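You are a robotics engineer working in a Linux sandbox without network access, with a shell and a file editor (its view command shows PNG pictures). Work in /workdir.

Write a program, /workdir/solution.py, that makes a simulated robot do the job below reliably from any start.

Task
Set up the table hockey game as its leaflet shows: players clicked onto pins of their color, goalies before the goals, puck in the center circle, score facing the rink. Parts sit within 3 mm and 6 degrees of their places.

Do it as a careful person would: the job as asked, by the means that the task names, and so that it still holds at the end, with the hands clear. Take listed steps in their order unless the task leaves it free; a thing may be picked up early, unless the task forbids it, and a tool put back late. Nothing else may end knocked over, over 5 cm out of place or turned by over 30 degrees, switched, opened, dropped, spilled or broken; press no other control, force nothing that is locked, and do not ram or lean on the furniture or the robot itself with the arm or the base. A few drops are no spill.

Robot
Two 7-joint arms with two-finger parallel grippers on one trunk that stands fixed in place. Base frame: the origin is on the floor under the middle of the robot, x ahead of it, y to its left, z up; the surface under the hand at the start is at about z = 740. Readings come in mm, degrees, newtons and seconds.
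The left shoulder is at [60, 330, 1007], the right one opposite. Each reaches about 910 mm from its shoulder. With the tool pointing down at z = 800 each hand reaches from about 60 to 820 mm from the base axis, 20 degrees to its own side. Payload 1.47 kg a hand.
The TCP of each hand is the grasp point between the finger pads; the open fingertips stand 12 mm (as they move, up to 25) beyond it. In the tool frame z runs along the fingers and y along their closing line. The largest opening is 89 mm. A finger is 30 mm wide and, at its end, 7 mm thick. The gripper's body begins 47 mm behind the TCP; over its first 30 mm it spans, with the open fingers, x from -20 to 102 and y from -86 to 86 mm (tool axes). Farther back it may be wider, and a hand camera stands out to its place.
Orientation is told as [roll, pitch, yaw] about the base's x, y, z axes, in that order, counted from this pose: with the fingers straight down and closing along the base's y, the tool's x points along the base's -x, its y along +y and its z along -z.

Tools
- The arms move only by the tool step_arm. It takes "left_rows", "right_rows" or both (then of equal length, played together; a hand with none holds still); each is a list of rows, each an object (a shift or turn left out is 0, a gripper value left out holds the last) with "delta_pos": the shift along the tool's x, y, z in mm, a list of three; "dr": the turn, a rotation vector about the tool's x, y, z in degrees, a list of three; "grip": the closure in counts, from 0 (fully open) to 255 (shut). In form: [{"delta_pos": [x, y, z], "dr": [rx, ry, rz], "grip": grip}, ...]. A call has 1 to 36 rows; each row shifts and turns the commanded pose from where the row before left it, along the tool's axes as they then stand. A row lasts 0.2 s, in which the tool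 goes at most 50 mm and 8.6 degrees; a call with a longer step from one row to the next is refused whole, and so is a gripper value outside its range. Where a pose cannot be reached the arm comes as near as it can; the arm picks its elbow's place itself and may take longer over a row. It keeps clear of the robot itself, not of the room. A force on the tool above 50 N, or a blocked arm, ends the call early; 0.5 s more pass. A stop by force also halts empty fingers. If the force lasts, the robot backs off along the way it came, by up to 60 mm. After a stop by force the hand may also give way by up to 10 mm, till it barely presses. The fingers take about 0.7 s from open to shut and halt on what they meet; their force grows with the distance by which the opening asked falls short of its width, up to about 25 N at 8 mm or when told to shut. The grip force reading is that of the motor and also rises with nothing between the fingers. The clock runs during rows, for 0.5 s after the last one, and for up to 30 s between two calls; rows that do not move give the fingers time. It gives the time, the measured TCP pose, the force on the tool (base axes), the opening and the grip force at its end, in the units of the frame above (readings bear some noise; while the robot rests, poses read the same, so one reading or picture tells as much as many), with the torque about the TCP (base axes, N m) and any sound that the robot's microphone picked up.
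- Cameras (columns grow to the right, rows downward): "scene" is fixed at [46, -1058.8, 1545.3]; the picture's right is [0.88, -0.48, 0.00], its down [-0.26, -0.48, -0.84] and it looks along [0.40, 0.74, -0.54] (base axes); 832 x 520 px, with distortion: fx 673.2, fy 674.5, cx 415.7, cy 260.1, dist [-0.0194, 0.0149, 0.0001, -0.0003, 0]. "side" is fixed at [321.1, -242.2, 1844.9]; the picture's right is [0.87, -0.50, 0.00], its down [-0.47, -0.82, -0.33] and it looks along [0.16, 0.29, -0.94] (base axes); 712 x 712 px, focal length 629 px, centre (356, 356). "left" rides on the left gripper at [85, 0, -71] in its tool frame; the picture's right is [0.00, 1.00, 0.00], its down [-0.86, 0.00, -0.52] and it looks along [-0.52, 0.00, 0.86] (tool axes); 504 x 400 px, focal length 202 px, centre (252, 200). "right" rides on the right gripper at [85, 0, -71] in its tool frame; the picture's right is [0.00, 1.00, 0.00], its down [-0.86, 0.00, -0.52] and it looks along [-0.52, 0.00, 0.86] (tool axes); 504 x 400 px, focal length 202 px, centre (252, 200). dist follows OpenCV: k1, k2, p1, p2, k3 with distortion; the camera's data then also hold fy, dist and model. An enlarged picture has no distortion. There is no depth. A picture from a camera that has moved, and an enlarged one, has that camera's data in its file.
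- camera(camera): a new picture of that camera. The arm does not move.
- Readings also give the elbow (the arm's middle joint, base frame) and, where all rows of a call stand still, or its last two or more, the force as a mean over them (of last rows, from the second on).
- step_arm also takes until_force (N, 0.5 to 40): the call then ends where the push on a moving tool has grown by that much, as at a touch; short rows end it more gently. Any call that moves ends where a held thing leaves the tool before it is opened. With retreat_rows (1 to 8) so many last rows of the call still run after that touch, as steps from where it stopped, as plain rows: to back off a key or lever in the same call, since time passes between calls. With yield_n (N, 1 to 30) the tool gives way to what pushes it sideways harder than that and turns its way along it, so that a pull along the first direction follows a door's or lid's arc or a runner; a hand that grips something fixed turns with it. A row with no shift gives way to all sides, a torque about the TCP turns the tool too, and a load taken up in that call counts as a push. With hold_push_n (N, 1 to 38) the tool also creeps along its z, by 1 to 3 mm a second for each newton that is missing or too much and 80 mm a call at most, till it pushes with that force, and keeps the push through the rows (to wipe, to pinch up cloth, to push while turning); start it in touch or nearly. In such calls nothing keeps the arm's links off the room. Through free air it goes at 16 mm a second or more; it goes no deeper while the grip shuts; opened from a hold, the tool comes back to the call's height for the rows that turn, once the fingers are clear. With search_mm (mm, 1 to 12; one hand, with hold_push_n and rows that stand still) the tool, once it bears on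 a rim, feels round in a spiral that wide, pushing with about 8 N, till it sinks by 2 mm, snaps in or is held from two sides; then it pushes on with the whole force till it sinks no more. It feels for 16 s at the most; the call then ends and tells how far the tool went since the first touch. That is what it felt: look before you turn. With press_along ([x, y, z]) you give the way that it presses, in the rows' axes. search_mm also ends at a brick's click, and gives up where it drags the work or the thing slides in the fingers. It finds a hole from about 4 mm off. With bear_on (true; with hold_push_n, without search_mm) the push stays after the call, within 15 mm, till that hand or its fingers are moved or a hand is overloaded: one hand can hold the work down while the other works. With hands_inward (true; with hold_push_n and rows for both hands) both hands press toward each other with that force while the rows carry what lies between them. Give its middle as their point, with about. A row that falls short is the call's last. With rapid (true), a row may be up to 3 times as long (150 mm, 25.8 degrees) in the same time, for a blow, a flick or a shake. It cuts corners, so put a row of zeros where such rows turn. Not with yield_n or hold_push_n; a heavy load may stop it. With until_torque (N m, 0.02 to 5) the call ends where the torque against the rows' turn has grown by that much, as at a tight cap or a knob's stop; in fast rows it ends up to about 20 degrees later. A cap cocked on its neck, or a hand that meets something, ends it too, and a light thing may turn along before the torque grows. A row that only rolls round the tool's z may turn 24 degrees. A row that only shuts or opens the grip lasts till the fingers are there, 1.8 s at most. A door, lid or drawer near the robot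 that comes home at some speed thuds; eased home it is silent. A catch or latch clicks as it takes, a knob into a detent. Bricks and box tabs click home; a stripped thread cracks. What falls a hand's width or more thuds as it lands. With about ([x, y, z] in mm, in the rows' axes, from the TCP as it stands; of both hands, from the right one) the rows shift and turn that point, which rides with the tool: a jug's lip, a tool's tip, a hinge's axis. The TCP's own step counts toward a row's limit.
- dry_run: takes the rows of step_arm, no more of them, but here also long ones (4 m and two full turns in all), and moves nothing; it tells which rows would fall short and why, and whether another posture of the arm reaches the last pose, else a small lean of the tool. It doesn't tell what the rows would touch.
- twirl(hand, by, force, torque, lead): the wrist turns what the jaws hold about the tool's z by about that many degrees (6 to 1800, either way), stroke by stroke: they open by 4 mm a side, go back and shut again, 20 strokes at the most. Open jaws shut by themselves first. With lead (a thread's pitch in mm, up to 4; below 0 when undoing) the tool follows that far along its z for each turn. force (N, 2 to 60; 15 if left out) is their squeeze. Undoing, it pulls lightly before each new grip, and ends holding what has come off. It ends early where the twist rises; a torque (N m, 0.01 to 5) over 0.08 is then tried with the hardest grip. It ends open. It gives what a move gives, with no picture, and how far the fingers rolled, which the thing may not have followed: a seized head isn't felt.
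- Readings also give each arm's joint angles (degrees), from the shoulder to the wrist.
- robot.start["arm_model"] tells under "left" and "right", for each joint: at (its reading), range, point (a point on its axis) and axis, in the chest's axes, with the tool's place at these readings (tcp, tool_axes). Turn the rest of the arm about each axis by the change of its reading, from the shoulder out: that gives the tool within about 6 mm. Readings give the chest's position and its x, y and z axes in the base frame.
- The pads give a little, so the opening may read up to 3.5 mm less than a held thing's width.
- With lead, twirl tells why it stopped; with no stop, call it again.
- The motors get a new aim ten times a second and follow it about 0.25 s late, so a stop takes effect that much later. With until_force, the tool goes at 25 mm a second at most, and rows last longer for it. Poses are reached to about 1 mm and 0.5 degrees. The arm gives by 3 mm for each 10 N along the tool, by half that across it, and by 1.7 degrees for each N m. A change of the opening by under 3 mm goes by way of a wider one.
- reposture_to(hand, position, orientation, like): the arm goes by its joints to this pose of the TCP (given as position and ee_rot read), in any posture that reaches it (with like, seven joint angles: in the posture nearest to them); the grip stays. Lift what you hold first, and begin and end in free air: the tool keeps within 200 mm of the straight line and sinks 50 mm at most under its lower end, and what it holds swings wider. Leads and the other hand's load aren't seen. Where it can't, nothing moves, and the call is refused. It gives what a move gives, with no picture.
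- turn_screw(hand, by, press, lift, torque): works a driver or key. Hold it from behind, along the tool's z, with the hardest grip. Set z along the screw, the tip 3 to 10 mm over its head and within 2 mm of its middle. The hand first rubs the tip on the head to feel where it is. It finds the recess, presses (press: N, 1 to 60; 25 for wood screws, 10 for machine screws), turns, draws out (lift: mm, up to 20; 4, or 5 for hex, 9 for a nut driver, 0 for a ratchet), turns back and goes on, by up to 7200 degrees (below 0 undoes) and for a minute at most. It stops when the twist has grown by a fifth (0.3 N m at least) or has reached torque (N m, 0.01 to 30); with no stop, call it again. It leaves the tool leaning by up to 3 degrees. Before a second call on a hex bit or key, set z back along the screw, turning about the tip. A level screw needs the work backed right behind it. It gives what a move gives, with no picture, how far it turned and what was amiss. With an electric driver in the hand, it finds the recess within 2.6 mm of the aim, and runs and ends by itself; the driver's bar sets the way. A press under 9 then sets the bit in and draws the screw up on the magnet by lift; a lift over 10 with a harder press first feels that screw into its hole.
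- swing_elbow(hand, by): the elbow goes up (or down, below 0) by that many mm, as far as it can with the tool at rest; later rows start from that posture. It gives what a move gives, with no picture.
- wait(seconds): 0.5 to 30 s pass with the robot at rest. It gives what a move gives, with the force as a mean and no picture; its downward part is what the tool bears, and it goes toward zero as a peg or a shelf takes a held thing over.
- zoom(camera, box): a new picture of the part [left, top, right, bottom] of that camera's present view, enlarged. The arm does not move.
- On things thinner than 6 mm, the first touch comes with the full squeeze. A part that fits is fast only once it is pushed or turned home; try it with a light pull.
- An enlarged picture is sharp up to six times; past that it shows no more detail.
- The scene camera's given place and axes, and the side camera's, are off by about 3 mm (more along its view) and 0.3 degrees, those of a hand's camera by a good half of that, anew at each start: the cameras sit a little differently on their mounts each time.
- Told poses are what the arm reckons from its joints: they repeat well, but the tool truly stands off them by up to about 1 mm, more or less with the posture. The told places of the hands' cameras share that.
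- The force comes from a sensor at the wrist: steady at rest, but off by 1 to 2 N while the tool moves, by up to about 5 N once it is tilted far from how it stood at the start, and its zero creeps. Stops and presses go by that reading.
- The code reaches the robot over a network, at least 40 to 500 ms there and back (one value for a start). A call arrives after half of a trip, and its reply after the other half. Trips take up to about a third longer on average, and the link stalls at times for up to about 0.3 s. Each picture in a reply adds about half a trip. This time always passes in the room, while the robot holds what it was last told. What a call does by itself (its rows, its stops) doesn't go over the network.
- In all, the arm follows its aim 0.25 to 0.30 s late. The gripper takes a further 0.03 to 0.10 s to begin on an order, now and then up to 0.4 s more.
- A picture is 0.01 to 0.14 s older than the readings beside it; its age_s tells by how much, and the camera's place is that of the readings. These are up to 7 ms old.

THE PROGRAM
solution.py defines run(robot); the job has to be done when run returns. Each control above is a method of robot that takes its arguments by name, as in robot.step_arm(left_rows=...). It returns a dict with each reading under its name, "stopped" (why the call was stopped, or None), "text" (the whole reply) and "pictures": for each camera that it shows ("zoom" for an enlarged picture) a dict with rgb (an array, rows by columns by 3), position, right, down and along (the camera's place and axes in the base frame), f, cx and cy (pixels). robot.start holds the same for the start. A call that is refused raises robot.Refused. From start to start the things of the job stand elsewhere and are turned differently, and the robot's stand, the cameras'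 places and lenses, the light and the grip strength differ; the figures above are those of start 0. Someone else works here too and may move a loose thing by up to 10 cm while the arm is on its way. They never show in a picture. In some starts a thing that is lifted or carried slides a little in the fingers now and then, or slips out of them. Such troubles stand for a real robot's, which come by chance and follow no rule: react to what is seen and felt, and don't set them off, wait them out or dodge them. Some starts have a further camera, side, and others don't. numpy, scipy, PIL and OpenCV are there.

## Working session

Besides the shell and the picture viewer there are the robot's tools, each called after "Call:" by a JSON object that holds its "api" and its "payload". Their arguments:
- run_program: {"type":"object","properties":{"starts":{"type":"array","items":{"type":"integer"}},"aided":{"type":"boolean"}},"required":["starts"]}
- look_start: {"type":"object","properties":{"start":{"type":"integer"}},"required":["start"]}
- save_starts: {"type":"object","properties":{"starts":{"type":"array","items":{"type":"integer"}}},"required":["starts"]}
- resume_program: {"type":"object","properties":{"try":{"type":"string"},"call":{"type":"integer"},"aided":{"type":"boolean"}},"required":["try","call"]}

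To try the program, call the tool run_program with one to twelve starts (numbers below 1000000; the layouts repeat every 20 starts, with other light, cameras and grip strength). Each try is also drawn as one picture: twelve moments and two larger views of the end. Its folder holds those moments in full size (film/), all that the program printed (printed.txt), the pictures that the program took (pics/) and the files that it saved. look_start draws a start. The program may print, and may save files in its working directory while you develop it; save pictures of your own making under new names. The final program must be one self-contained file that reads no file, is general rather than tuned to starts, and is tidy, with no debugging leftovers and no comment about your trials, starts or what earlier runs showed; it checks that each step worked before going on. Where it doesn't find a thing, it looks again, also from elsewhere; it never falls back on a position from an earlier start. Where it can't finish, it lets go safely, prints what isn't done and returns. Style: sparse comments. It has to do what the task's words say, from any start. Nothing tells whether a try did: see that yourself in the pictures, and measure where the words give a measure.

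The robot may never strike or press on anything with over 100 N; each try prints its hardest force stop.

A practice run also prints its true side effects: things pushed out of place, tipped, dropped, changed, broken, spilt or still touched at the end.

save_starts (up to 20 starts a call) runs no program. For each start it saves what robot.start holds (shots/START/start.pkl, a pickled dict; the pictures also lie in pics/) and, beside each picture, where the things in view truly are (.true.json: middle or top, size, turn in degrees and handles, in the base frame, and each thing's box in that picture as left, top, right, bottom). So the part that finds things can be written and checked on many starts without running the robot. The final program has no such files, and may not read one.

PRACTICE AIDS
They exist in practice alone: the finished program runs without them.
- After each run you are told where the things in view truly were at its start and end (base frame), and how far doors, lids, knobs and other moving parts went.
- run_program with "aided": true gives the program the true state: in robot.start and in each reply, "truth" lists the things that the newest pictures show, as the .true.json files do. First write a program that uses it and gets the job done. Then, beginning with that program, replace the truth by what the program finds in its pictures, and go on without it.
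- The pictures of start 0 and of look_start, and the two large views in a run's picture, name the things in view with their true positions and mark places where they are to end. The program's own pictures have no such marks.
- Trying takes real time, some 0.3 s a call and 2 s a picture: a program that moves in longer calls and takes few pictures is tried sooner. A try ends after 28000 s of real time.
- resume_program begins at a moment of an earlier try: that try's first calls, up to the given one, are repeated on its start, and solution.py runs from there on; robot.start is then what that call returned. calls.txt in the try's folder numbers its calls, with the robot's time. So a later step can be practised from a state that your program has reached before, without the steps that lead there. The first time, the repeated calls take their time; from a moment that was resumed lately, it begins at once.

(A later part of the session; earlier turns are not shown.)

```bash
cd /workdir; cat src/50_scene.py
```

```text
# ---------------------------------------------------------------- the things on the table

class Kind:
    """A sort of thing. It is sought on a grid of that cell through that many degrees, and counts as
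    seen from that score on; tries are the turns that look alike from above, floor is where it stands."""

    def __init__(self, name, solids, cell, turns, tries=(0,), mark=0.3, floor=0):
        self.name, self.cell, self.turns, self.tries, self.mark = name, cell, turns, tries, mark
        self.solids, self.model, self.standing = solids, Model(solids, 0.7 * cell), self
        self.cloud = self.model.cloud(1.6 * cell)
        self.stand = upright(0, 0, TABLE + floor)
        low, high = self.cloud.min(0), self.cloud.max(0)
        self.middle, self.hull = (low + high) / 2, Model(box('none', low, high), 50)
        self.radius = norm(self.cloud[:, :2], axis=1).max()


class Fallen(Kind):
    """A part that lies at that pose, to be gripped about that height of its own and let go of with some lean left."""

    def __init__(self, kind, lying, hold, lean_left=0):
        super().__init__(f'fallen {kind.name}', moved(kind.solids, lying), kind.cell, 360, (0, 180), kind.mark)
        leaning = frame(R=turn(Y * lean_left))
        self.standing, self.hold = kind, apply(lying, Z * hold)
        self.righted = shifted(leaning, -Z * apply(leaning, kind.cloud)[:, 2].min()) @ inv(lying)


RINK = Kind('rink', rink_solids(), 4, 360, (0, 180), 0.2)
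RINK.cloud = RINK.cloud[RINK.cloud[:, 2] > FLOOR + 1]
LEAFLET = Kind('leaflet', rod('white', (0, 0, 0), (147, 0, 268), (1.5, 210), BOX), 7, 360, mark=0.6)
WALL = Kind('wall', box('none', (0, -900, 0), (10, 900, 600)), 12, 0)
GLASS = Kind('glass', disc('white', 0, 0, 0, 166, 47.5), 3, 0, mark=0.2)
POST_HOLDER = Kind('post holder', box('wood', (-49, -21.5, 0), (49, 21.5, 26)), 3, 180, mark=0.33)
SCREEN_HOLDER = Kind('screen holder', box('wood', (-70, -42.5, 0), (70, 42.5, 17)), 3, 180, mark=0.4)
GOAL = Kind('goal', goal_solids(), 2.5, 360, (0, 180), 0.25)
SKATER, GOALIE = ({team: Kind(f'{team} {role}', figure_solids(team, role == 'goalie'), 2.5, 360, range(0, 360, 24))
                   for team in TEAMS} for role in ('skater', 'goalie'))
PUCK = Kind('puck', disc('black', 0, 0, 0, 10, 11), 2, 0, mark=0.55)
SCREEN = Kind('end screen', screen_solids(), 2.5, 180, mark=0.2, floor=5)
POST = Kind('post', post_solids(), 2, 0, floor=5)
BOARD = Kind('scoreboard', board_solids(), 3, 180, (0, 180), 0.4)
FIGURES = (*SKATER.values(), *GOALIE.values())
PARTS = (GOAL, *FIGURES, PUCK, SCREEN, POST, BOARD)
FALLEN = [Fallen(GOAL, frame((11, 0, 28.7), turn(Y * -106)), 20, -16), Fallen(GOAL, frame((-19, 0, 5.3), turn(Y * 95)), 20, 5),
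          *(Fallen(kind, frame((-32, 0, 11), turn(Y * 90) @ turn(Z * roll)), 41)
            for kind, roll in product(FIGURES, (-90, -30, -150, 20, 160)))]
DOUBT = {LEAFLET: 7, GLASS: 5}  # extra room kept from things that are only roughly known
FRONT = 195  # where the robot's own stand ends
HIGH = TABLE + 310  # at this height the hand clears everything
STOCK = {LEAFLET: 2, SCREEN_HOLDER: 1, SCREEN: 2, POST_HOLDER: 1, POST: 2, GOAL: 2,
         **dict.fromkeys(SKATER.values(), 5), **dict.fromkeys(GOALIE.values(), 1), BOARD: 1, PUCK: 1, GLASS: 1}
LOOKALIKES = {SKATER[team]: (GOALIE[team],) for team in TEAMS}
HELD_BY = {POST: POST_HOLDER, SCREEN: SCREEN_HOLDER}
DIGITS = grid(np.r_[-39:-18:2, 19:40:2], [-11], np.arange(5, 31, 2)).reshape(-1, 3)
SUNK = {POST: 21, SCREEN: 12}
SEATS = {POST: [(-28, 0, 5), (28, 0, 5)], SCREEN: [(0, -25, 5), (0, 25, 5)]}


class Thing:
    def __init__(self, kind, pose):
        self.kind, self.pose, self.place = kind, pose, None

    def middle(self):
        return apply(self.pose, self.kind.middle)

    def cloud(self):
        return apply(self.pose, self.kind.cloud)

    def gap(self, other):
        return cKDTree(other.cloud()).query(self.cloud(), distance_upper_bound=200)[0].min()

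    def stands_at(self, pose, slack=0):
        """Whether a measured pose is its own; only the puck has nothing to guide it."""
        miss = offset(pose, self.pose)
        return norm(miss[:2]) < slack + (2 if self.kind is PUCK else 4) and abs(miss[5]) < 4.5

    def best_views(self, views):
        """The nearest views that show it."""
        cloud = self.cloud()[::11]
        shares = {view: view.sees(cloud).mean() for view in views}
        return sorted((v for v in views if shares[v] > 0.1),
                      key=lambda v: norm(v.eye - self.middle()) / shares[v])[:4 + int(self.kind.radius / 25)]


def recognise(kinds, guess, views, others=(), turns=None):
    """The kind and pose near a guess that agree best with the views: score, thing."""
    views, found = Thing(kinds[0], guess).best_views(views), [(0, 0, None)]
    for kind in kinds if views else ():
        tries = [match(kind.model, [guess @ upright(0, 0, 0, yaw)], views, kind.cell, kind.cell)
                 for yaw in turns or kind.tries]
        for _, pose in sorted(tries, key=lambda t: -t[0])[:3]:
            pose, share = fit(kind.model, pose, views, (3, 3, 0.1, 0, 0, 10 * bool(kind.turns)),
                              np.array([1.5, 0.7, 0.35]) * kind.cell, others)
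            score, evidence = agreement(kind.model, pose, views, others)
            found.append((evidence + 1e3, min(score, share + 0.1), Thing(kind, pose)))
    return max(found, key=lambda f: f[0])[1:]


class Scene:
    def __init__(self, rink):
        self.rink = Thing(RINK, rink)
        self.things = [self.rink]
        self.ground = list(apply(rink, list(product((-210, 210), (-125, 125), [0]))))

    def all(self, *kinds):
        return [thing for thing in self.things if thing.kind in kinds]

    def lacking(self, *kinds):
        return [kind for kind in kinds if sum(thing.kind.standing is kind for thing in self.things) < STOCK[kind]]

    def on_table(self, points):
        """Whether the points lie within the area where things have been seen to stand."""
        return (Delaunay(np.array(self.ground)[:, :2]).find_simplex(points[:, :2]) >= 0).all()

    def blockers(self, thing, but=None, within=30):
        """The things that may hide a part of it."""
        return [(other.kind.model, other.pose) for other in self.things
                if other not in (thing, but) and other.kind not in (GLASS, WALL) and other.gap(thing) < within]

    def guesses(self, kind, views, centre, radius):
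        if kind in HELD_BY:
            return [holder.pose @ frame(seat) for holder in self.all(HELD_BY[kind]) for seat in SEATS[kind]]
        radius += 0.8 * kind.radius * (kind in (LEAFLET, GLASS))
        return seek(kind.model, kind.stand, views, centre, radius, kind.turns, kind.cell)

    def strays(self, kind, views, centre, radius):
        """Scores and things of a kind that may have fallen over or on to the ice."""
        for form, floor in product((kind, *(f for f in FALLEN if f.standing is kind)), (0, FLOOR)):
            if kind in PARTS and kind not in HELD_BY and (floor or form is not kind):
                where = (self.rink.pose[:3, 3], 180) if floor else (centre, radius)
                guesses = seek(form.model, shifted(form.stand, Z * floor), views, *where, form.turns, form.cell)
                for guess in islice(filter(self.vacant(form), guesses), 2):
                    yield recognise((form,), guess, views, self.blockers(Thing(form, guess)))

    def vacant(self, kind):
        """A test of whether such a thing could stand at a pose, among the things that are known."""
        others = [t for t in self.things if HELD_BY.get(kind) is not t.kind and HELD_BY.get(t.kind) is not kind]
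        taken = cKDTree(np.concatenate([t.cloud()[:, :2] for t in others]))
        wall = min([t.pose[0, 3] for t in self.all(WALL)], default=np.inf)

        def test(pose):
            thing = Thing(kind, pose)
            within = (abs(apply(inv(self.rink.pose), thing.middle())[:2]) < (210, 125)).all()
            return (FRONT < thing.middle()[0] < wall and within == (pose[2, 3] > TABLE + FLOOR - 4)
                    and np.mean(taken.query(thing.cloud()[::7, :2])[0] < 6) < 0.3)
        return test

    def find(self, views, centre, radius, astray=False):
        """Adds the things that are still lacking and show in the views."""
        def take(score, thing, mark):
            if thing and score > mark and self.lacking(thing.kind.standing) and self.vacant(thing.kind)(thing.pose):
                self.things.append(thing)
                self.ground += [thing.middle()] * (thing.kind not in DOUBT and not astray)
                return True
        for kind in filter(self.lacking, STOCK):
            kinds, doubtful, vacant = (kind, *LOOKALIKES.get(kind, ())), [], self.vacant(kind)
            for guess in self.guesses(kind, views, centre, radius):
                if vacant(guess):
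                    found = recognise(self.lacking(*kinds), guess, views, self.blockers(Thing(kind, guess)))
                    if take(*found, kind.mark + 0.15):
                        vacant = self.vacant(kind)
                    else:
                        doubtful.append(found)
                if len(doubtful) > 10 or not self.lacking(*kinds):
                    break
            if astray and self.lacking(kind):
                doubtful += self.strays(kind, views, centre, radius)
            for found in sorted(doubtful, key=lambda f: -f[0]):
                take(*found, kind.mark)
            if self.all(LEAFLET) and not self.all(WALL):
                # nothing is seen behind the leaflet's stand, so that counts as a wall
                self.things.append(Thing(WALL, upright(max(t.pose[0, 3] for t in self.all(LEAFLET)) + 200, 0, TABLE)))
        for board in self.all(BOARD):
            self.read_score(board, views)

    def read_score(self, board, views):
        """Turns the scoreboard's pose round if the views show its digits on the other side."""
        def shown(pose):
            spots, others = apply(pose, DIGITS), self.blockers(board, within=150)
            facing = {view: unit(spots.mean(0) - view.eye) @ pose[:3, 1] - 0.15 for view in views}
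            return sum(weight * np.mean(seen * (sample(view.map('yellow'), view.project(spots)) - 0.15))
                       for view, weight in facing.items() if weight > 0 and (seen := view.unhidden(spots, others)).any())
        turned = board.pose @ upright(0, 0, 0, 180)
        if shown(turned) > shown(board.pose) + 0.01:
            board.pose, board.place = turned, None

    def refresh(self, views, centre, radius):
        """Corrects or drops the things about a point as the views show them, and seeks what lacks."""
        for thing in self.all(*PARTS, *FALLEN, *HELD_BY.values()):
            if norm((thing.middle() - centre)[:2]) < radius and any(v.sees(thing.cloud()).mean() > 0.8 for v in views):
                score, seen = recognise((thing.kind,), thing.pose, views, self.blockers(thing), (0,))
                if score < (0.3 if thing.place else 0.8) * thing.kind.mark:
                    self.things.remove(thing)
                elif not thing.place or (thing.kind not in FIGURES and not thing.stands_at(seen.pose, 1)):
                    thing.pose, thing.place = seen.pose, None
        self.find(views, centre, radius, astray=True)
```

```bash
cd /workdir; cat src/60_plan.py
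```

```text
# ---------------------------------------------------------------- grips and plans

class Grip:
    """A way to hold a part, with the fingertips that deep past a point of it.

    The tool may come rolled to one side; the flat sides of the part then square up to the pads.
    """

    def __init__(self, cloud, point, depth, spin, pitch, cost, roll=0, firm=True):
        def centred(tool):
            corner = apply(tool, list(product((-15.5, 15.5), (-roll * 3.5, roll * 3.5), [depth])))[:, 2].min()
            tool = shifted(tool, Z * max(2 - corner, 0))
            x, y, z = apply(inv(tool), cloud).T
            y = y[(abs(x) < 15) & (z < depth)]
            return tool @ frame((0, (y.min() + y.max()) / 2, depth - finger_tip(np.ptp(y)))), np.ptp(y)
        tool = tool_pose(point, spin, pitch)
        self.pose, self.width = centred(tool)
        self.entry, self.span = centred(tool @ frame(R=turn(X * roll)))
        self.cost, self.firm = cost + max(pitch / 10, -pitch / 7) + abs(roll) / 2, firm


@cache
def grips(kind):
    """The grips of a part, best first. Only firm ones can press it home."""
    cloud, around = kind.model.cloud(1.5), range(0, 360, 30)
    pitches, rolls = (0, -10, 10, -20, 20, -30, 30), (0, -5, 5, -10, 10)
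    if kind in FIGURES:
        cloud = cloud[abs(cloud[:, 0]) < 13.6]  # the pads bear on the elbows
        found = [Grip(cloud, (0, -1, 41), 10 if kind in GOALIE.values() else 16, spin + off, pitch, abs(off) / 8)
                 for spin, off, pitch in product((90, 270), (0, -15, 15, -30, 30), pitches)]
        found += [Grip(cloud, (0, 0, 59), 5, spin, pitch, 5, firm=False) for spin, pitch in product(around, pitches)]
    elif kind is GOAL:
        found = [Grip(cloud, (x, 0, 25), 11, spin, pitch, abs(x) / 5, roll)
                 for x, spin, pitch, roll in product((0, -6, 6, -11), (0, 180), (*pitches, -5, 5, -15, 15), rolls)]
    elif kind is BOARD:
        found = [Grip(cloud, (x, 0, 33), 14, spin, pitch, abs(x) / 15, roll)
                 for x, spin, pitch, roll in product((0, -20, 20, -40, 40), (0, 180), pitches, rolls)]
    elif kind is SCREEN:
        found = [Grip(cloud, (0, 0, 54), 11, spin, pitch, 0) for spin, pitch in product((0, 180), pitches)]
    elif kind is POST:
        found = [Grip(cloud, (0, 0, 80), 13, spin, pitch, 0) for spin, pitch in product(around, pitches)]
    elif kind is PUCK:
        found = [Grip(cloud, turn(Z * spin) @ (x, 0, 6), 4, spin, pitch, abs(pitch) / 5 + abs(x) / 2)
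                 for x, spin, pitch in product((0, -5, 5), around, pitches[:5])]
    else:
        found = [Grip(cloud, kind.hold, 12, spin, pitch, 0)
                 for spin, pitch in product((0, 180), (*pitches, -35, -40, 45, 50, 55))]
    return sorted(found, key=lambda grip: grip.cost)


class Place:
    """Where a part is set down, that deep over pins or into a hole; the leaflet's places are final."""

    def __init__(self, kind, pose, depth=0, final=False):
        self.kind, self.pose, self.depth, self.final = kind, pose, depth, final

    def poses(self):
        turns = range(0, 360, 30) if not self.kind.turns else (0, 180) if self.kind is SCREEN else (0,)
        return [self.pose @ upright(0, 0, 0, yaw) for yaw in turns]


def leaflet_steps(rink):
    def place(kind, depth, *where):
        return Place(kind, rink @ upright(*where), depth, True)
    ends = (-1, 1)
    return [[place(GOAL, 8, s * GOAL_LINE, 0, FLOOR, 90 + 90 * s) for s in ends],
            *([place((SKATER if i else GOALIE)[team], 8, s * x, y, FLOOR) for i, (x, y) in enumerate(PINS)]
              for team, s in TEAMS.items()),
            [place(PUCK, 0, 0, 0, FLOOR)],
            [place(SCREEN, 14, s * SLOT, 0, BOARDS - 14, 90) for s in ends],
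            [place(POST, 20, s * HOLE[0], HOLE[1], BOARDS - 20) for s in ends],
            [place(BOARD, 16, 0, HOLE[1], BOARDS + 64)]]


Move = namedtuple('Move', 'cost arm grip thing place target openings', defaults=[None] * 6)
NO_MOVE = Move(np.inf)


@cache
def hand(opening):
    return Model(hand_solids(opening), 50)


class Room:
    """The free space among the things, but for some that are to be moved."""

    def __init__(self, scene, *but):
        things = [thing for thing in scene.things if thing not in but]
        self.points = np.concatenate([thing.cloud() for thing in things])
        self.doubt = np.concatenate([np.full(len(t.kind.cloud), DOUBT.get(t.kind, 0)) for t in things])
        self.tree = cKDTree(self.points)

    def clearance(self, body, pose):
        centres, radii = apply(pose, body.centre), norm(body.axes, axis=(1, 2)) + 25
        near = np.unique(np.concatenate(self.tree.query_ball_point(centres, radii))).astype(int)
        return np.min(body.distance(apply(inv(pose), self.points[near])) - self.doubt[near], initial=25)

    def opening(self, tool, width, gaps):
        """The opening that leaves most room on both sides of the fingers: that room, the opening."""
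        best = -np.inf, None
        for gap in gaps:
            if gap > best[0]:
                opening = round(min(width + 2 * gap, 88))
                best = max(best, (min(gap, self.clearance(hand(opening), tool)), opening))
        return best

    def route(self, arm, goal, body):
        """The lowest way to a pose that keeps the body clear, or else the clearest."""
        def lack(A, B, need):
            d = offset(A, B)
            poses = arm.between(A, B, np.linspace(0, 1, 2 + int(norm(d[:3]) / 15 + norm(d[3:]) / 5)))
            return max(max(need - self.clearance(body, T), -arm.slack(T) - 3) for T in poses)
        start, ways = arm.aim, []
        needs = [min(self.clearance(body, T) - 1, 14) for T in (start, goal)]
        low = max(start[2, 3], goal[2, 3])
        for height in np.arange(low, max(low, HIGH) + 31, 15):
            up, over = arm.at_height(start, height), arm.at_height(goal, height)
            ways.append((max(lack(start, up, needs[0]), lack(up, over, 14), lack(over, goal, needs[1])), [up, over, goal]))
            if ways[-1][0] <= 0:
                break
        return min(ways, key=lambda way: way[0])[1]


class Planner:
    """Plans the moves of one part, with a margin round the hand and as if some other things were gone."""

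    def __init__(self, scene, arms, margin, thing, *gone):
        self.scene, self.arms, self.margin, self.thing = scene, arms, margin, thing
        self.room, self.known = Room(scene, thing, *gone), {}

    def access(self, arm, tool, width, taking):
        """The cost of having the tool at a pose, and the opening to come or to leave with."""
        key = arm, taking, round(width), np.round(tool, 2).tobytes()
            slack, room, opening = min(arm.slack(tool), arm.slack(shifted(tool, Z * 45))), -np.inf, None
            if slack > 0 and hand(round(width)).lowest(tool) > TABLE:
                room, opening = self.room.opening(tool, width, (8, 5, 3) if taking else (5, 3.5, 2))
            spare = room - self.margin * (1 if taking else 0.5)
            cost = 3 * ramp(-slack, -25, 0) + 6 * ramp(-spare, -4 if taking else -2, 0) ** 2
            cost += 8 * ramp(-arm.posture(tool)[0][5], -24, -12)  # a nearly straight wrist may flip
            cost += sum(4 * math.exp(-(norm(offset(tool, T)) / 25) ** 2) for T in arm.failures)
            self.known[key] = cost if spare >= 0 else np.inf, opening

    def direct(self, place, start=None, limit=np.inf):
        """The best single move of the part to a place."""
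        best, targets = Move(limit), place.poses()
        start = self.thing.pose if start is None else start
        for grip, arm in product(grips(self.thing.kind), self.arms) if place.kind is self.thing.kind else ():
            if grip.cost < best.cost and (grip.firm or not place.final):
                take, wide = self.access(arm, start @ grip.entry, grip.span, True)
                for target in targets:
                    if grip.cost + take < best.cost:
                        put, narrow = self.access(arm, target @ grip.pose, grip.width, False)
                        cost = grip.cost + take + put + 0.2 * (arm is not self.arms[0])
                        if cost < best.cost:
                            best = Move(cost, arm, grip, self.thing, place, target, (wide, narrow))
        return best if best.arm else NO_MOVE

    def spots(self, ice=True, rest=frame()):
        """Free spots for setting the part down, roomy and central ones first; each with its possible turns."""
        kind, rink, taken = self.thing.kind, self.scene.rink.pose, [self.thing.pose]
        corners = np.array(list(product(*zip(kind.cloud.min(0), kind.cloud.max(0)))))

        def free(pose):
            x, y, _ = abs(apply(inv(rink), apply(pose, corners)).T)
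            if pose[2, 3] - rest[2, 3] > TABLE + 1:
                held_up = ice and x.max() < 192 and y.max() < 107
            else:
                held_up = self.scene.on_table(apply(pose, corners))
            return held_up and self.room.clearance(kind.hull, pose) > 6

        def merit(pose):
            return norm((pose - rink)[:2, 3]) / 15 - min(self.room.tree.query(apply(pose, Z * 15))[0], kind.radius + 30)
        poses = [rink @ upright(x, y, FLOOR * (abs(x) < 210 and abs(y) < 125))
                 for x, y in product(range(-352, 353, 22), range(-220, 221, 22))]
        for pose in sorted(poses, key=merit) if kind not in HELD_BY else ():
            if len(taken) < 12 and all(norm((pose - other)[:2, 3]) > 60 for other in taken):
                turns = [pose @ upright(0, 0, 0, yaw) @ shifted(rest, -apply(rest, kind.middle) * (1, 1, 0))
                         for yaw in range(0, 360 if kind.turns else 1, 30)]
                if stops := [Place(kind, T) for T in turns if free(T)]:
                    taken.append(pose)
                    yield stops

    def detour(self, places, limit=np.inf):
        """The first of two moves that set the part down on the way, for another grip or the other hand."""
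        best = Move(limit - 4)
        for stops in self.spots():
            for stop in stops:
                first = self.direct(stop, limit=best.cost)
                for place in places if first.arm else ():
                    cost = first.cost + self.direct(place, stop.pose, best.cost - first.cost).cost
                    if cost < best.cost:
                        best = first._replace(cost=cost)
            if best.arm:
                return best._replace(cost=best.cost + 4)
        return NO_MOVE

    def ways_out(self, arm):
        """Moves that set the part down as it is held: on a free spot, or where it came from."""
        origin = Place(self.thing.kind, self.thing.pose, SUNK.get(self.thing.kind, 0))
        for stops in chain(islice(self.spots(), 4), [[origin]]):
            options = [(*self.access(arm, stop.pose @ inv(arm.held), arm.opening + 3, False), stop) for stop in stops]
            cost, opening, stop = min(options, key=lambda option: option[0])
            if cost < np.inf:
                yield Move(cost, arm, None, self.thing, stop, stop.pose, (None, opening))

    def any_move(self, places):
        return min((self.direct(place) for place in places), key=cost_of).arm or self.detour(places).arm


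def cost_of(move):
    return move.cost


def next_move(scene, arms, things, places):
    """The move to make next, with less room round the hand only if need be; arms[0] is the one at work."""
    for margin, choose in product((2, 0), (easiest_move, making_way)):
        move = choose(partial(Planner, scene, arms, margin), scene, things, places)
        if move.arm:
            return move
    return NO_MOVE


def righting_move(scene, arms, thing):
    """A move toward standing a fallen part on a free spot."""
    spots = Planner(scene, arms, 0, thing).spots(rest=thing.kind.righted)
    return next_move(scene, arms, [thing], sum(islice(spots, 4), []))


def easiest_move(plan, scene, things, places):
    """Shares the places out among the parts and gives the easiest of these moves."""
    planners = [plan(thing) for thing in things]
    moves = [[planner.direct(place) for place in places] for planner in planners]
    pairs = zip(*linear_sum_assignment([[min(move.cost, 30) for move in row] for row in moves]))
    best = min((moves[i][j] for i, j in pairs), key=cost_of)
    for planner in planners if best.cost > 8 else ():
        best = min(best, planner.detour(places, best.cost), key=cost_of)
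    return best


def making_way(plan, scene, things, places):
    """A move of another part that frees one of these: on to an open place of its kind, or aside."""
    for thing, other in product(things, scene.things):
        if other.place and other.kind is thing.kind and plan(thing, other).any_move([other.place]):
            move = min(map(plan(other).direct, places), key=cost_of)
            if move.arm:
                return move
    loose = [thing for thing in scene.all(*PARTS) if not thing.place]
    for thing in things:
        for other in sorted(loose, key=thing.gap)[1:5]:
            if plan(thing, other).any_move(places):
                planner = plan(other)
                for stops in planner.spots(ice=False):
                    move = min(map(planner.direct, stops), key=cost_of)
                    if move.arm and norm((move.target - thing.pose)[:2, 3]) > 110 + other.kind.radius:
                        return move
    return NO_MOVE
```

```bash
cd /workdir; cat src/70_job.py
```

```text
# ---------------------------------------------------------------- the job

# x and y from the rink's centre and the tool's yaw, for the left hand; the right one's are mirrored
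CALIBRATION = [(-30, 70, 260, 90), (-40, 60, 140, 260), (-20, 40, 120, 180), (-40, 70, 140, 90)]
SURVEY = [(-90, 40, 90), (90, 100, 90), (-90, 190, 90), (120, 250, 90), (-90, 340, 90), (120, 400, 90),
          (60, 500, 90), (150, 400, 260), (-70, 400, 260)]
EMPTY = 2.5  # shut fingers that are closer than this hold nothing
SAG = 20  # room kept under a carried part, which may slide down in the fingers
HOVER = SAG + 6
STIR = [X, Y - X, -X - Y, X - Y, X + Y, -X]

# for parts that go into a hole: a spot on its rim, the forces for touching that and for going in, the offsets to try
Hole = namedtuple('Hole', 'beside touch push tries')
HOLES = {SCREEN: Hole((0, 5, 0), 7, 2.5, sorted(product(1.1 * np.arange(-2, 3), (0, 1.2, -1.2)), key=norm)),
         POST: Hole((12, 0, 0), 3, 9, sorted(product(1.8 * np.arange(-2, 3), repeat=2), key=norm)[:13])}
# how far a part may lie off its pose in the fingers: across, along the closing line, down, and the turns about these
PLAY = {SCREEN: (2, 0.2, 0.1, 0.1, 0.1, 0.2), POST: (1, 0.3, 0.4, 0.3, 0.5, 0),
        **dict.fromkeys(FIGURES, (2, 1.5, 0.4, 2, 3, 8)), **dict.fromkeys(FALLEN, (0,) * 6)}


class Setback(Exception):
    """Something did not go as planned; the things about a point have to be looked at anew."""

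    def __init__(self, why, point):
        super().__init__(why)
        self.point = point


def calibrate(rink, views, camera):
    """Fits the rink's pose together with the camera's mount; the white ice gives the colour cast."""
    def misses(x):
        camera.mount = x[6:]
        for view in views:
            view.align()
        T = nudged(rink, x[:6])
        return np.concatenate([((v.project(apply(T, p)) - uv) * n).sum(1) for v, (p, uv, n, _) in seen])
    ice = apply(rink, grid(np.arange(-170, 171, 10), np.arange(-85, 86, 10), [FLOOR]).reshape(-1, 3))
    camera.tint = np.median(np.concatenate([sample(np.dstack(v.chroma()), v.project(ice[v.sees(ice)]))
                                            for v in views]), 0)
    x, prior = np.zeros(12), np.r_[9, 9, 0.3, 0.01, 0.01, 2, 1.5, 1.5, 4, 0.2, 0.2, 0.2]
    for reach in (7, 4, 2, 1.2, 1):
        seen = [(v, e) for v in views if (e := v.edges(RINK.model, nudged(rink, x[:6]), reach))]
        x = solve(misses, 0.2 * np.concatenate([e[3] for _, e in seen]), x, prior, 0.6 * reach)
        misses(x)
    return nudged(rink, x[:6])


class Job:
    def __init__(self, robot):
        self.arms = [Arm(robot, side) for side in ('right', 'left')]
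        self.scene = None
        self.steps = []

    # ------------------------------------------------------------ getting about

    def travel(self, arm, goal, opening=None):
        if arm is not self.arms[0]:
            self.park()
            self.arms.reverse()
        solids = hand_solids(max(opening or 0, arm.opening))
        if arm.load:
            cloud = arm.load.kind.cloud
            solids += moved(box('none', cloud.min(0) - Z * SAG, cloud.max(0)), arm.held)
        return arm.move(*Room(self.scene, arm.load).route(arm, goal, Model(solids, 50)), opening=opening)

    def park(self):
        arm = self.arms[0]
        self.travel(arm, arm.home)
        if abs(arm.joints[2]) > 15:
            arm.repose(arm.home)

    def rise(self, arm, by, speed=120, **options):
        """Goes straight up as far as the reach allows, and then inward."""
        return arm.move(arm.at_height(arm.aim, arm.aim[2, 3] + min(by, 45)), arm.at_height(arm.aim, arm.aim[2, 3] + by),
                        speed=speed, **options)

    # ------------------------------------------------------------ looking

    def find_rink(self):
        arm, views = self.arms[0], []
        for x, y in ((450, -200), (450, 0), (350, 150), (600, -400)):
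            arm.move(tool_pose((x, y, HIGH), -90))
            views.append(arm.zoom((0, 0, 504, 400)))
            for guess in seek(RINK.model, RINK.stand, views, (500, 0), 350, 360, 5)[:1] if len(views) > 1 else ():
                score, rink = recognise((RINK,), guess, views)
                if score > RINK.mark:
                    return rink.pose

    def overview(self, arm, x, y, yaw):
        arm.move(arm.at_height(arm.aim, HIGH), arm.at_height(tool_pose((x, y, HIGH), yaw), HIGH))
        return [arm.zoom((0, 0, 252, 200)), arm.zoom((252, 0, 504, 200))]

    def survey(self, arm, shift=0):
        x0, y0 = self.scene.rink.pose[:2, 3]
        self.travel(arm, arm.at_height(tool_pose((x0, y0, HIGH), 90 * arm.sign), HIGH), 89)
        return [view for x, y, yaw in SURVEY
                for view in self.overview(arm, x0 + x + shift, y0 + (y - shift) * arm.sign, yaw * arm.sign)]

    def begin(self):
        for arm in self.arms:
            arm.move(arm.at_height(arm.aim, 1080), tool_pose((300, 400 * arm.sign, 1080), 90 * arm.sign), opening=89)
            arm.repose(arm.home)
        rink = self.find_rink()
        if rink is None:
            return False
        self.scene, views = Scene(rink), []
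        for arm in list(self.arms):
            close = []
            for x, y, z, yaw in CALIBRATION:
                pose = tool_pose(rink[:3, 3] + (x, y * arm.sign, z), yaw * arm.sign)
                self.travel(arm, arm.at_height(pose, pose[2, 3]))
                close.append(arm.look([arm.pose[:3, 3] + 30 * arm.pose[:3, 0] - Z * (z - FLOOR)], most=1.4))
            rink = self.scene.rink.pose = calibrate(rink, close, arm.camera)
            views += self.survey(arm)
        self.scene.find(views, rink[:3, 3], 510)
        self.steps = leaflet_steps(rink)
        return True

    def look_about(self, point):
        """Brings the things about a point up to date."""
        arm = min(self.arms, key=lambda a: norm(a.shoulder - point) - 150 * (a is self.arms[0]))
        x, y = np.clip(point[0], FRONT + 100, 900), point[1]
        self.travel(arm, arm.at_height(tool_pose((x, y, HIGH), 90 * arm.sign), HIGH), 89)
        views = [view for dx, dy, yaw in ((-70, 10, 90), (70, 70, 90), (0, -40, 260))
                 for view in self.overview(arm, x + dx, y + dy * arm.sign, yaw * arm.sign)]
        self.follow_rink(views)
        self.scene.refresh(views, point, 160)

    def follow_rink(self, views):
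        """Finds out whether the rink has been pushed aside."""
        old = self.scene.rink.pose
        _, guess = match(RINK.model, [old @ upright(0, 0, 0, yaw) for yaw in (0, -3, 3)], views, 28, 4)
        near, far = (fit(RINK.model, T, views, (4, 4, 0.1, 0, 0, 2), (6, 3, 1)) for T in (old, guess))
        pose, share = far if far[1] > near[1] + 0.05 else near
        if share > 0.15 and norm(offset(pose, old)) > 4:
            self.shift_rink(pose)

    def shift_rink(self, pose):
        change = pose @ inv(self.scene.rink.pose)
        for item in [self.scene.rink, *(thing for thing in self.scene.things if thing.place), *sum(self.steps, [])]:
            item.pose = change @ item.pose

    def search(self, shift):
        self.scene.refresh([view for arm in list(self.arms) for view in self.survey(arm, shift)],
                           self.scene.rink.pose[:3, 3], 560)

    def confirm(self, move):
        """Looks at the part from close by; tells whether the plan still holds."""
        arm, thing = move.arm, move.thing
        tool = thing.pose @ move.grip.entry
        if arm.drift() > 30:
            self.park()
        if not self.travel(arm, arm.at_height(tool, tool[2, 3] + 70), move.openings[0]):
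            raise Setback(f'the arm did not get to the {thing.kind.name}', thing.middle())
        view = arm.look(thing.cloud(), 15)
        turns = (0,) if thing.kind is BOARD else None  # the score does not show from above
        score, seen = recognise((thing.kind,), thing.pose, [view], self.scene.blockers(thing), turns)
        if score < 0.65 * thing.kind.mark:
            self.scene.things.remove(thing)
            raise Setback(f'the {thing.kind.name} is not where it was', thing.middle())
        change, thing.pose = offset(seen.pose, thing.pose), seen.pose
        return norm(change[:3]) < 3 and norm(change[3:]) < 8

    def measure_load(self, arm, view):
        """The pose of the part in the hand, and the share of its outline that shows there."""
        kind, pose = arm.load.kind, view.tool @ arm.held
        pivot = tool_pose(view.tool[:3, 3], heading(view.tool[:3, 1]) - 90)
        prior = PLAY.get(kind, (2, 0.3, 0.4, 0.3, 3, 0.5 * bool(kind.turns)))
        others = self.scene.blockers(Thing(kind, pose), arm.load)
        return fit(kind.model, pose, [view], prior, others=others, pivot=pivot)

    def measure_rink(self, view, point, part):
        """How the rink about a point is displaced in a view; half of that is taken as its true shift."""
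        old = self.scene.rink.pose
        others = [(t.kind.model, t.pose) for t in self.scene.things + [part] if t.place or t is part]
        seen, _ = fit(RINK.model, old, [view], (2, 2, 0.4, 0, 0, 0.2), (3.5, 1.5, 0.8), others, frame(point))
        self.shift_rink(nudged(old, offset(seen, old) * (0.5, 0.5, 0, 0, 0, 0.5)))
        return seen @ inv(old)

    # ------------------------------------------------------------ handling

    def take(self, move):
        arm, thing, grip = move.arm, move.thing, move.grip
        tool = thing.pose @ grip.entry
        arm.move(shifted(tool, 45 * unit(Z - tool[2, 1] * tool[:3, 1])), speed=120, opening=move.openings[0])
        if arm.move(tool, speed=25, until_force=4):
            arm.grip(0)
            if arm.opening > EMPTY and (-7.5 < arm.opening - grip.width < 5 or thing.kind in FALLEN):
                squared = arm.opening < (grip.width + grip.span) / 2
                arm.load, arm.held, thing.place = thing, inv(grip.pose if squared else grip.entry), None
                return self.check_hold(arm, self.rise(arm, 45, 60))
            arm.grip(move.openings[0])
        self.rise(arm, 70)
        raise Setback(f'the {thing.kind.name} could not be gripped', thing.middle())

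    def check_hold(self, arm, moved):
        """Passes on whether a move with a part went through, unless the part is gone."""
        if not moved:
            arm.grip(0)
        if arm.opening < EMPTY:
            thing, arm.load = arm.load, None
            self.scene.things.remove(thing)
            raise Setback(f'the {thing.kind.name} slipped out', arm.pose[:3, 3])
        return moved

    def seat(self, arm, place, tool):
        """Lowers the part till it sits; tells whether it does."""
        def push(force, aside=0):
            height = arm.press(tool[2, 3] - 16, force, aside=aside)
            return 0 if arm.clicked else height - tool[2, 3]
        arm.clicked, rim = False, place.depth
        arm.move(shifted(tool, Z * (rim + HOVER)), speed=40)
        unloaded = arm.force
        short = push(12 if rim else 3)
        if short > rim + 2.5:
            arm.note_slide(short - rim)
            return False
        if not rim:
            return short > -8
        if short > rim - 2.5:
            short = push(12)
        if short > rim - 2.5:
            arm.play([{}] * 4, hold_push_n=15, search_mm=4, press_along=(-arm.aim[2, :3]).tolist())
            short = arm.pose[2, 3] - tool[2, 3]
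        if place.kind not in FIGURES:
            return -8 < (push(18) if 2.5 < short < rim - 2.5 else short) < rim - 2.5
        if not arm.clicked and short < rim - 2.5:
            push(18, np.clip(0.2 * (arm.force - unloaded), -1.5, 1.5) * (1, 1, 0))
        if not arm.clicked and short < rim - 2.5:
            stir = [{'delta_pos': (0.8 * np.array(step) @ arm.aim[:3, :3]).tolist()} for step in STIR]
            arm.play(stir, hold_push_n=14, press_along=(-arm.aim[2, :3]).tolist())
        return arm.clicked

    def level(self, arm, place, target):
        """Presses the part on to the rim beside its hole, which tells its height and sets a screen level."""
        hole, over = HOLES[place.kind], shifted(target, Z * place.depth)
        tool = shifted(over, place.pose[:3, :3] @ hole.beside) @ inv(arm.held)
        arm.move(shifted(tool, Z * HOVER), speed=40)
        arm.note_slide(arm.press(tool[2, 3] - 16, hole.touch, 12) - tool[2, 3])
        return arm.move(shifted(arm.aim, Z * 8), shifted(over, Z * 16) @ inv(arm.held), speed=60)

    def slot_in(self, arm, place, tool):
        """Feels for the hole with single touches, as dragging the part would turn it in the fingers."""
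        hole, bottom, rim = HOLES[place.kind], tool[2, 3], tool[2, 3] + place.depth
        for spot in hole.tries:
            arm.move(shifted(tool, place.pose[:3, :2] @ spot + Z * (place.depth + 4)), speed=20, until_force=3)
            last, height = rim, arm.press(bottom - 6, hole.push, 2 * hole.push)
            while bottom + 2 < height < last - 3:
                last, height = height, arm.press(bottom - 6, 1.2 * hole.push, 5)
            if height < bottom + 2:
                return height > bottom - 5
            if height > rim + 2.5:
                break
            arm.move(shifted(arm.aim, Z * (rim + 4 - height)), speed=20)
        return False

    def put(self, move):
        """Brings the part to a place and lets go of it there; tells whether it could."""
        arm, thing, place, kind = move.arm, move.thing, move.place, move.thing.kind
        target, turned = move.target, inv(place.pose) @ move.target
        for _ in range(4):
            if not self.check_hold(arm, self.travel(arm, shifted(target, Z * (place.depth + HOVER)) @ inv(arm.held))):
                break
            if kind in HOLES:
                self.check_hold(arm, self.level(arm, place, target))
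            view = arm.look(np.r_[apply(arm.pose @ arm.held, kind.cloud), [target[:3, 3]]], 25, 2.2)
            pose, share = self.measure_load(arm, view)
            if place.final:
                if share < 0.15:
                    break
                target = place.pose @ turned
                target = self.measure_rink(view, target[:3, 3], Thing(kind, pose)) @ target
            lower = self.slot_in if kind in HOLES else self.seat
            if self.check_hold(arm, lower(arm, place, target @ inv(pose) @ view.tool)):
                arm.grip(move.openings[1])
                arm.load, thing.pose = None, place.pose @ turned
                self.rise(arm, 70)
                return True
            arm.move(shifted(arm.aim, Z * (place.depth + 10)), speed=60)
        arm.failures.append(target @ inv(arm.held))
        return False

    def verify(self, move):
        """Looks whether the part stands where it was put."""
        arm, thing, kind = move.arm, move.thing, move.thing.kind
        if kind in FALLEN:
            self.scene.things.remove(thing)
            return self.look_about(thing.middle())
        view = arm.look(thing.cloud(), 20)
        pose, share = fit(kind.model, thing.pose, [view], (3, 3, 0.3, 0.3, 0.3, 6 * bool(kind.turns)),
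                          others=self.scene.blockers(thing))
        if share < 0.25:
            raise Setback(f'the {kind.name} does not stand where it was put', thing.middle())
        if move.place.final and (arm.clicked or kind not in FIGURES):
            if thing.stands_at(inv(self.measure_rink(view, pose[:3, 3], thing)) @ pose):
                thing.place = move.place
                return
        thing.pose = pose

    def let_go(self, arm):
        """Lowers the part on to whatever is under it and leaves it there."""
        arm.press(TABLE, 3)
        arm.grip(arm.opening + 10)
        self.scene.things.remove(arm.load)
        arm.load = None
        self.rise(arm, 70)

    def carry_out(self, move):
        arm = move.arm
        self.take(move)
        for way in chain([move], Planner(self.scene, self.arms, 1, move.thing).ways_out(arm)):
            if self.put(way):
                self.verify(way)
                if way is move:
                    return
                raise Setback(f'the {move.thing.kind.name} did not go into its place', move.target[:3, 3])
        self.let_go(arm)
        raise Setback(f'the {move.thing.kind.name} had to be left', arm.pose[:3, 3])

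    # ------------------------------------------------------------ the steps

    def open_places(self, step):
        return [place for place in step if all(thing.place is not place for thing in self.scene.things)]

    def work_on(self, step):
        """Fills the places of one step of the leaflet; tells whether that worked."""
        searches = [-40, 40]
        for _ in range(10 + 3 * len(step)):
            places = self.open_places(step)
            if not places:
                return True
            things = [thing for thing in self.scene.all(*{place.kind for place in places}) if not thing.place]
            lost = searches and self.scene.lacking(*(place.kind for place in places))
            move = next_move(self.scene, self.arms, things, places) if things and not lost else NO_MOVE
            for thing in self.scene.all(*FALLEN):
                move = move if move.arm else righting_move(self.scene, self.arms, thing)
            if move.arm:
                self.attempt(move)
            elif searches:
                self.search(searches.pop())
            else:
                break
        return False

    def attempt(self, move):
        try:
            if self.confirm(move):
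                self.carry_out(move)
        except Setback as setback:
            print(f'Looking again: {setback}.')
            move.arm.failures.append(move.thing.pose @ move.grip.entry)
            self.look_about(setback.point)

    def finish(self):
        """Goes through the steps till a last look over the rink finds all in place."""
        for _ in range(3):
            if not all(map(self.work_on, self.steps)):
                return
            for end in (self.arms[0].sign, self.arms[1].sign):
                self.look_about(apply(self.scene.rink.pose, (-90 * end, 20, 0)))
            if not any(map(self.open_places, self.steps)):
                return


def run(robot):
    job = Job(robot)
    if not job.begin():
        print('Not done: the rink was not found.')
        return
    job.finish()
    job.park()
    left = [place.kind.name for step in job.steps for place in job.open_places(step)]
    print('Not done: ' + ', '.join(left) if left else 'The game is set up.')
```

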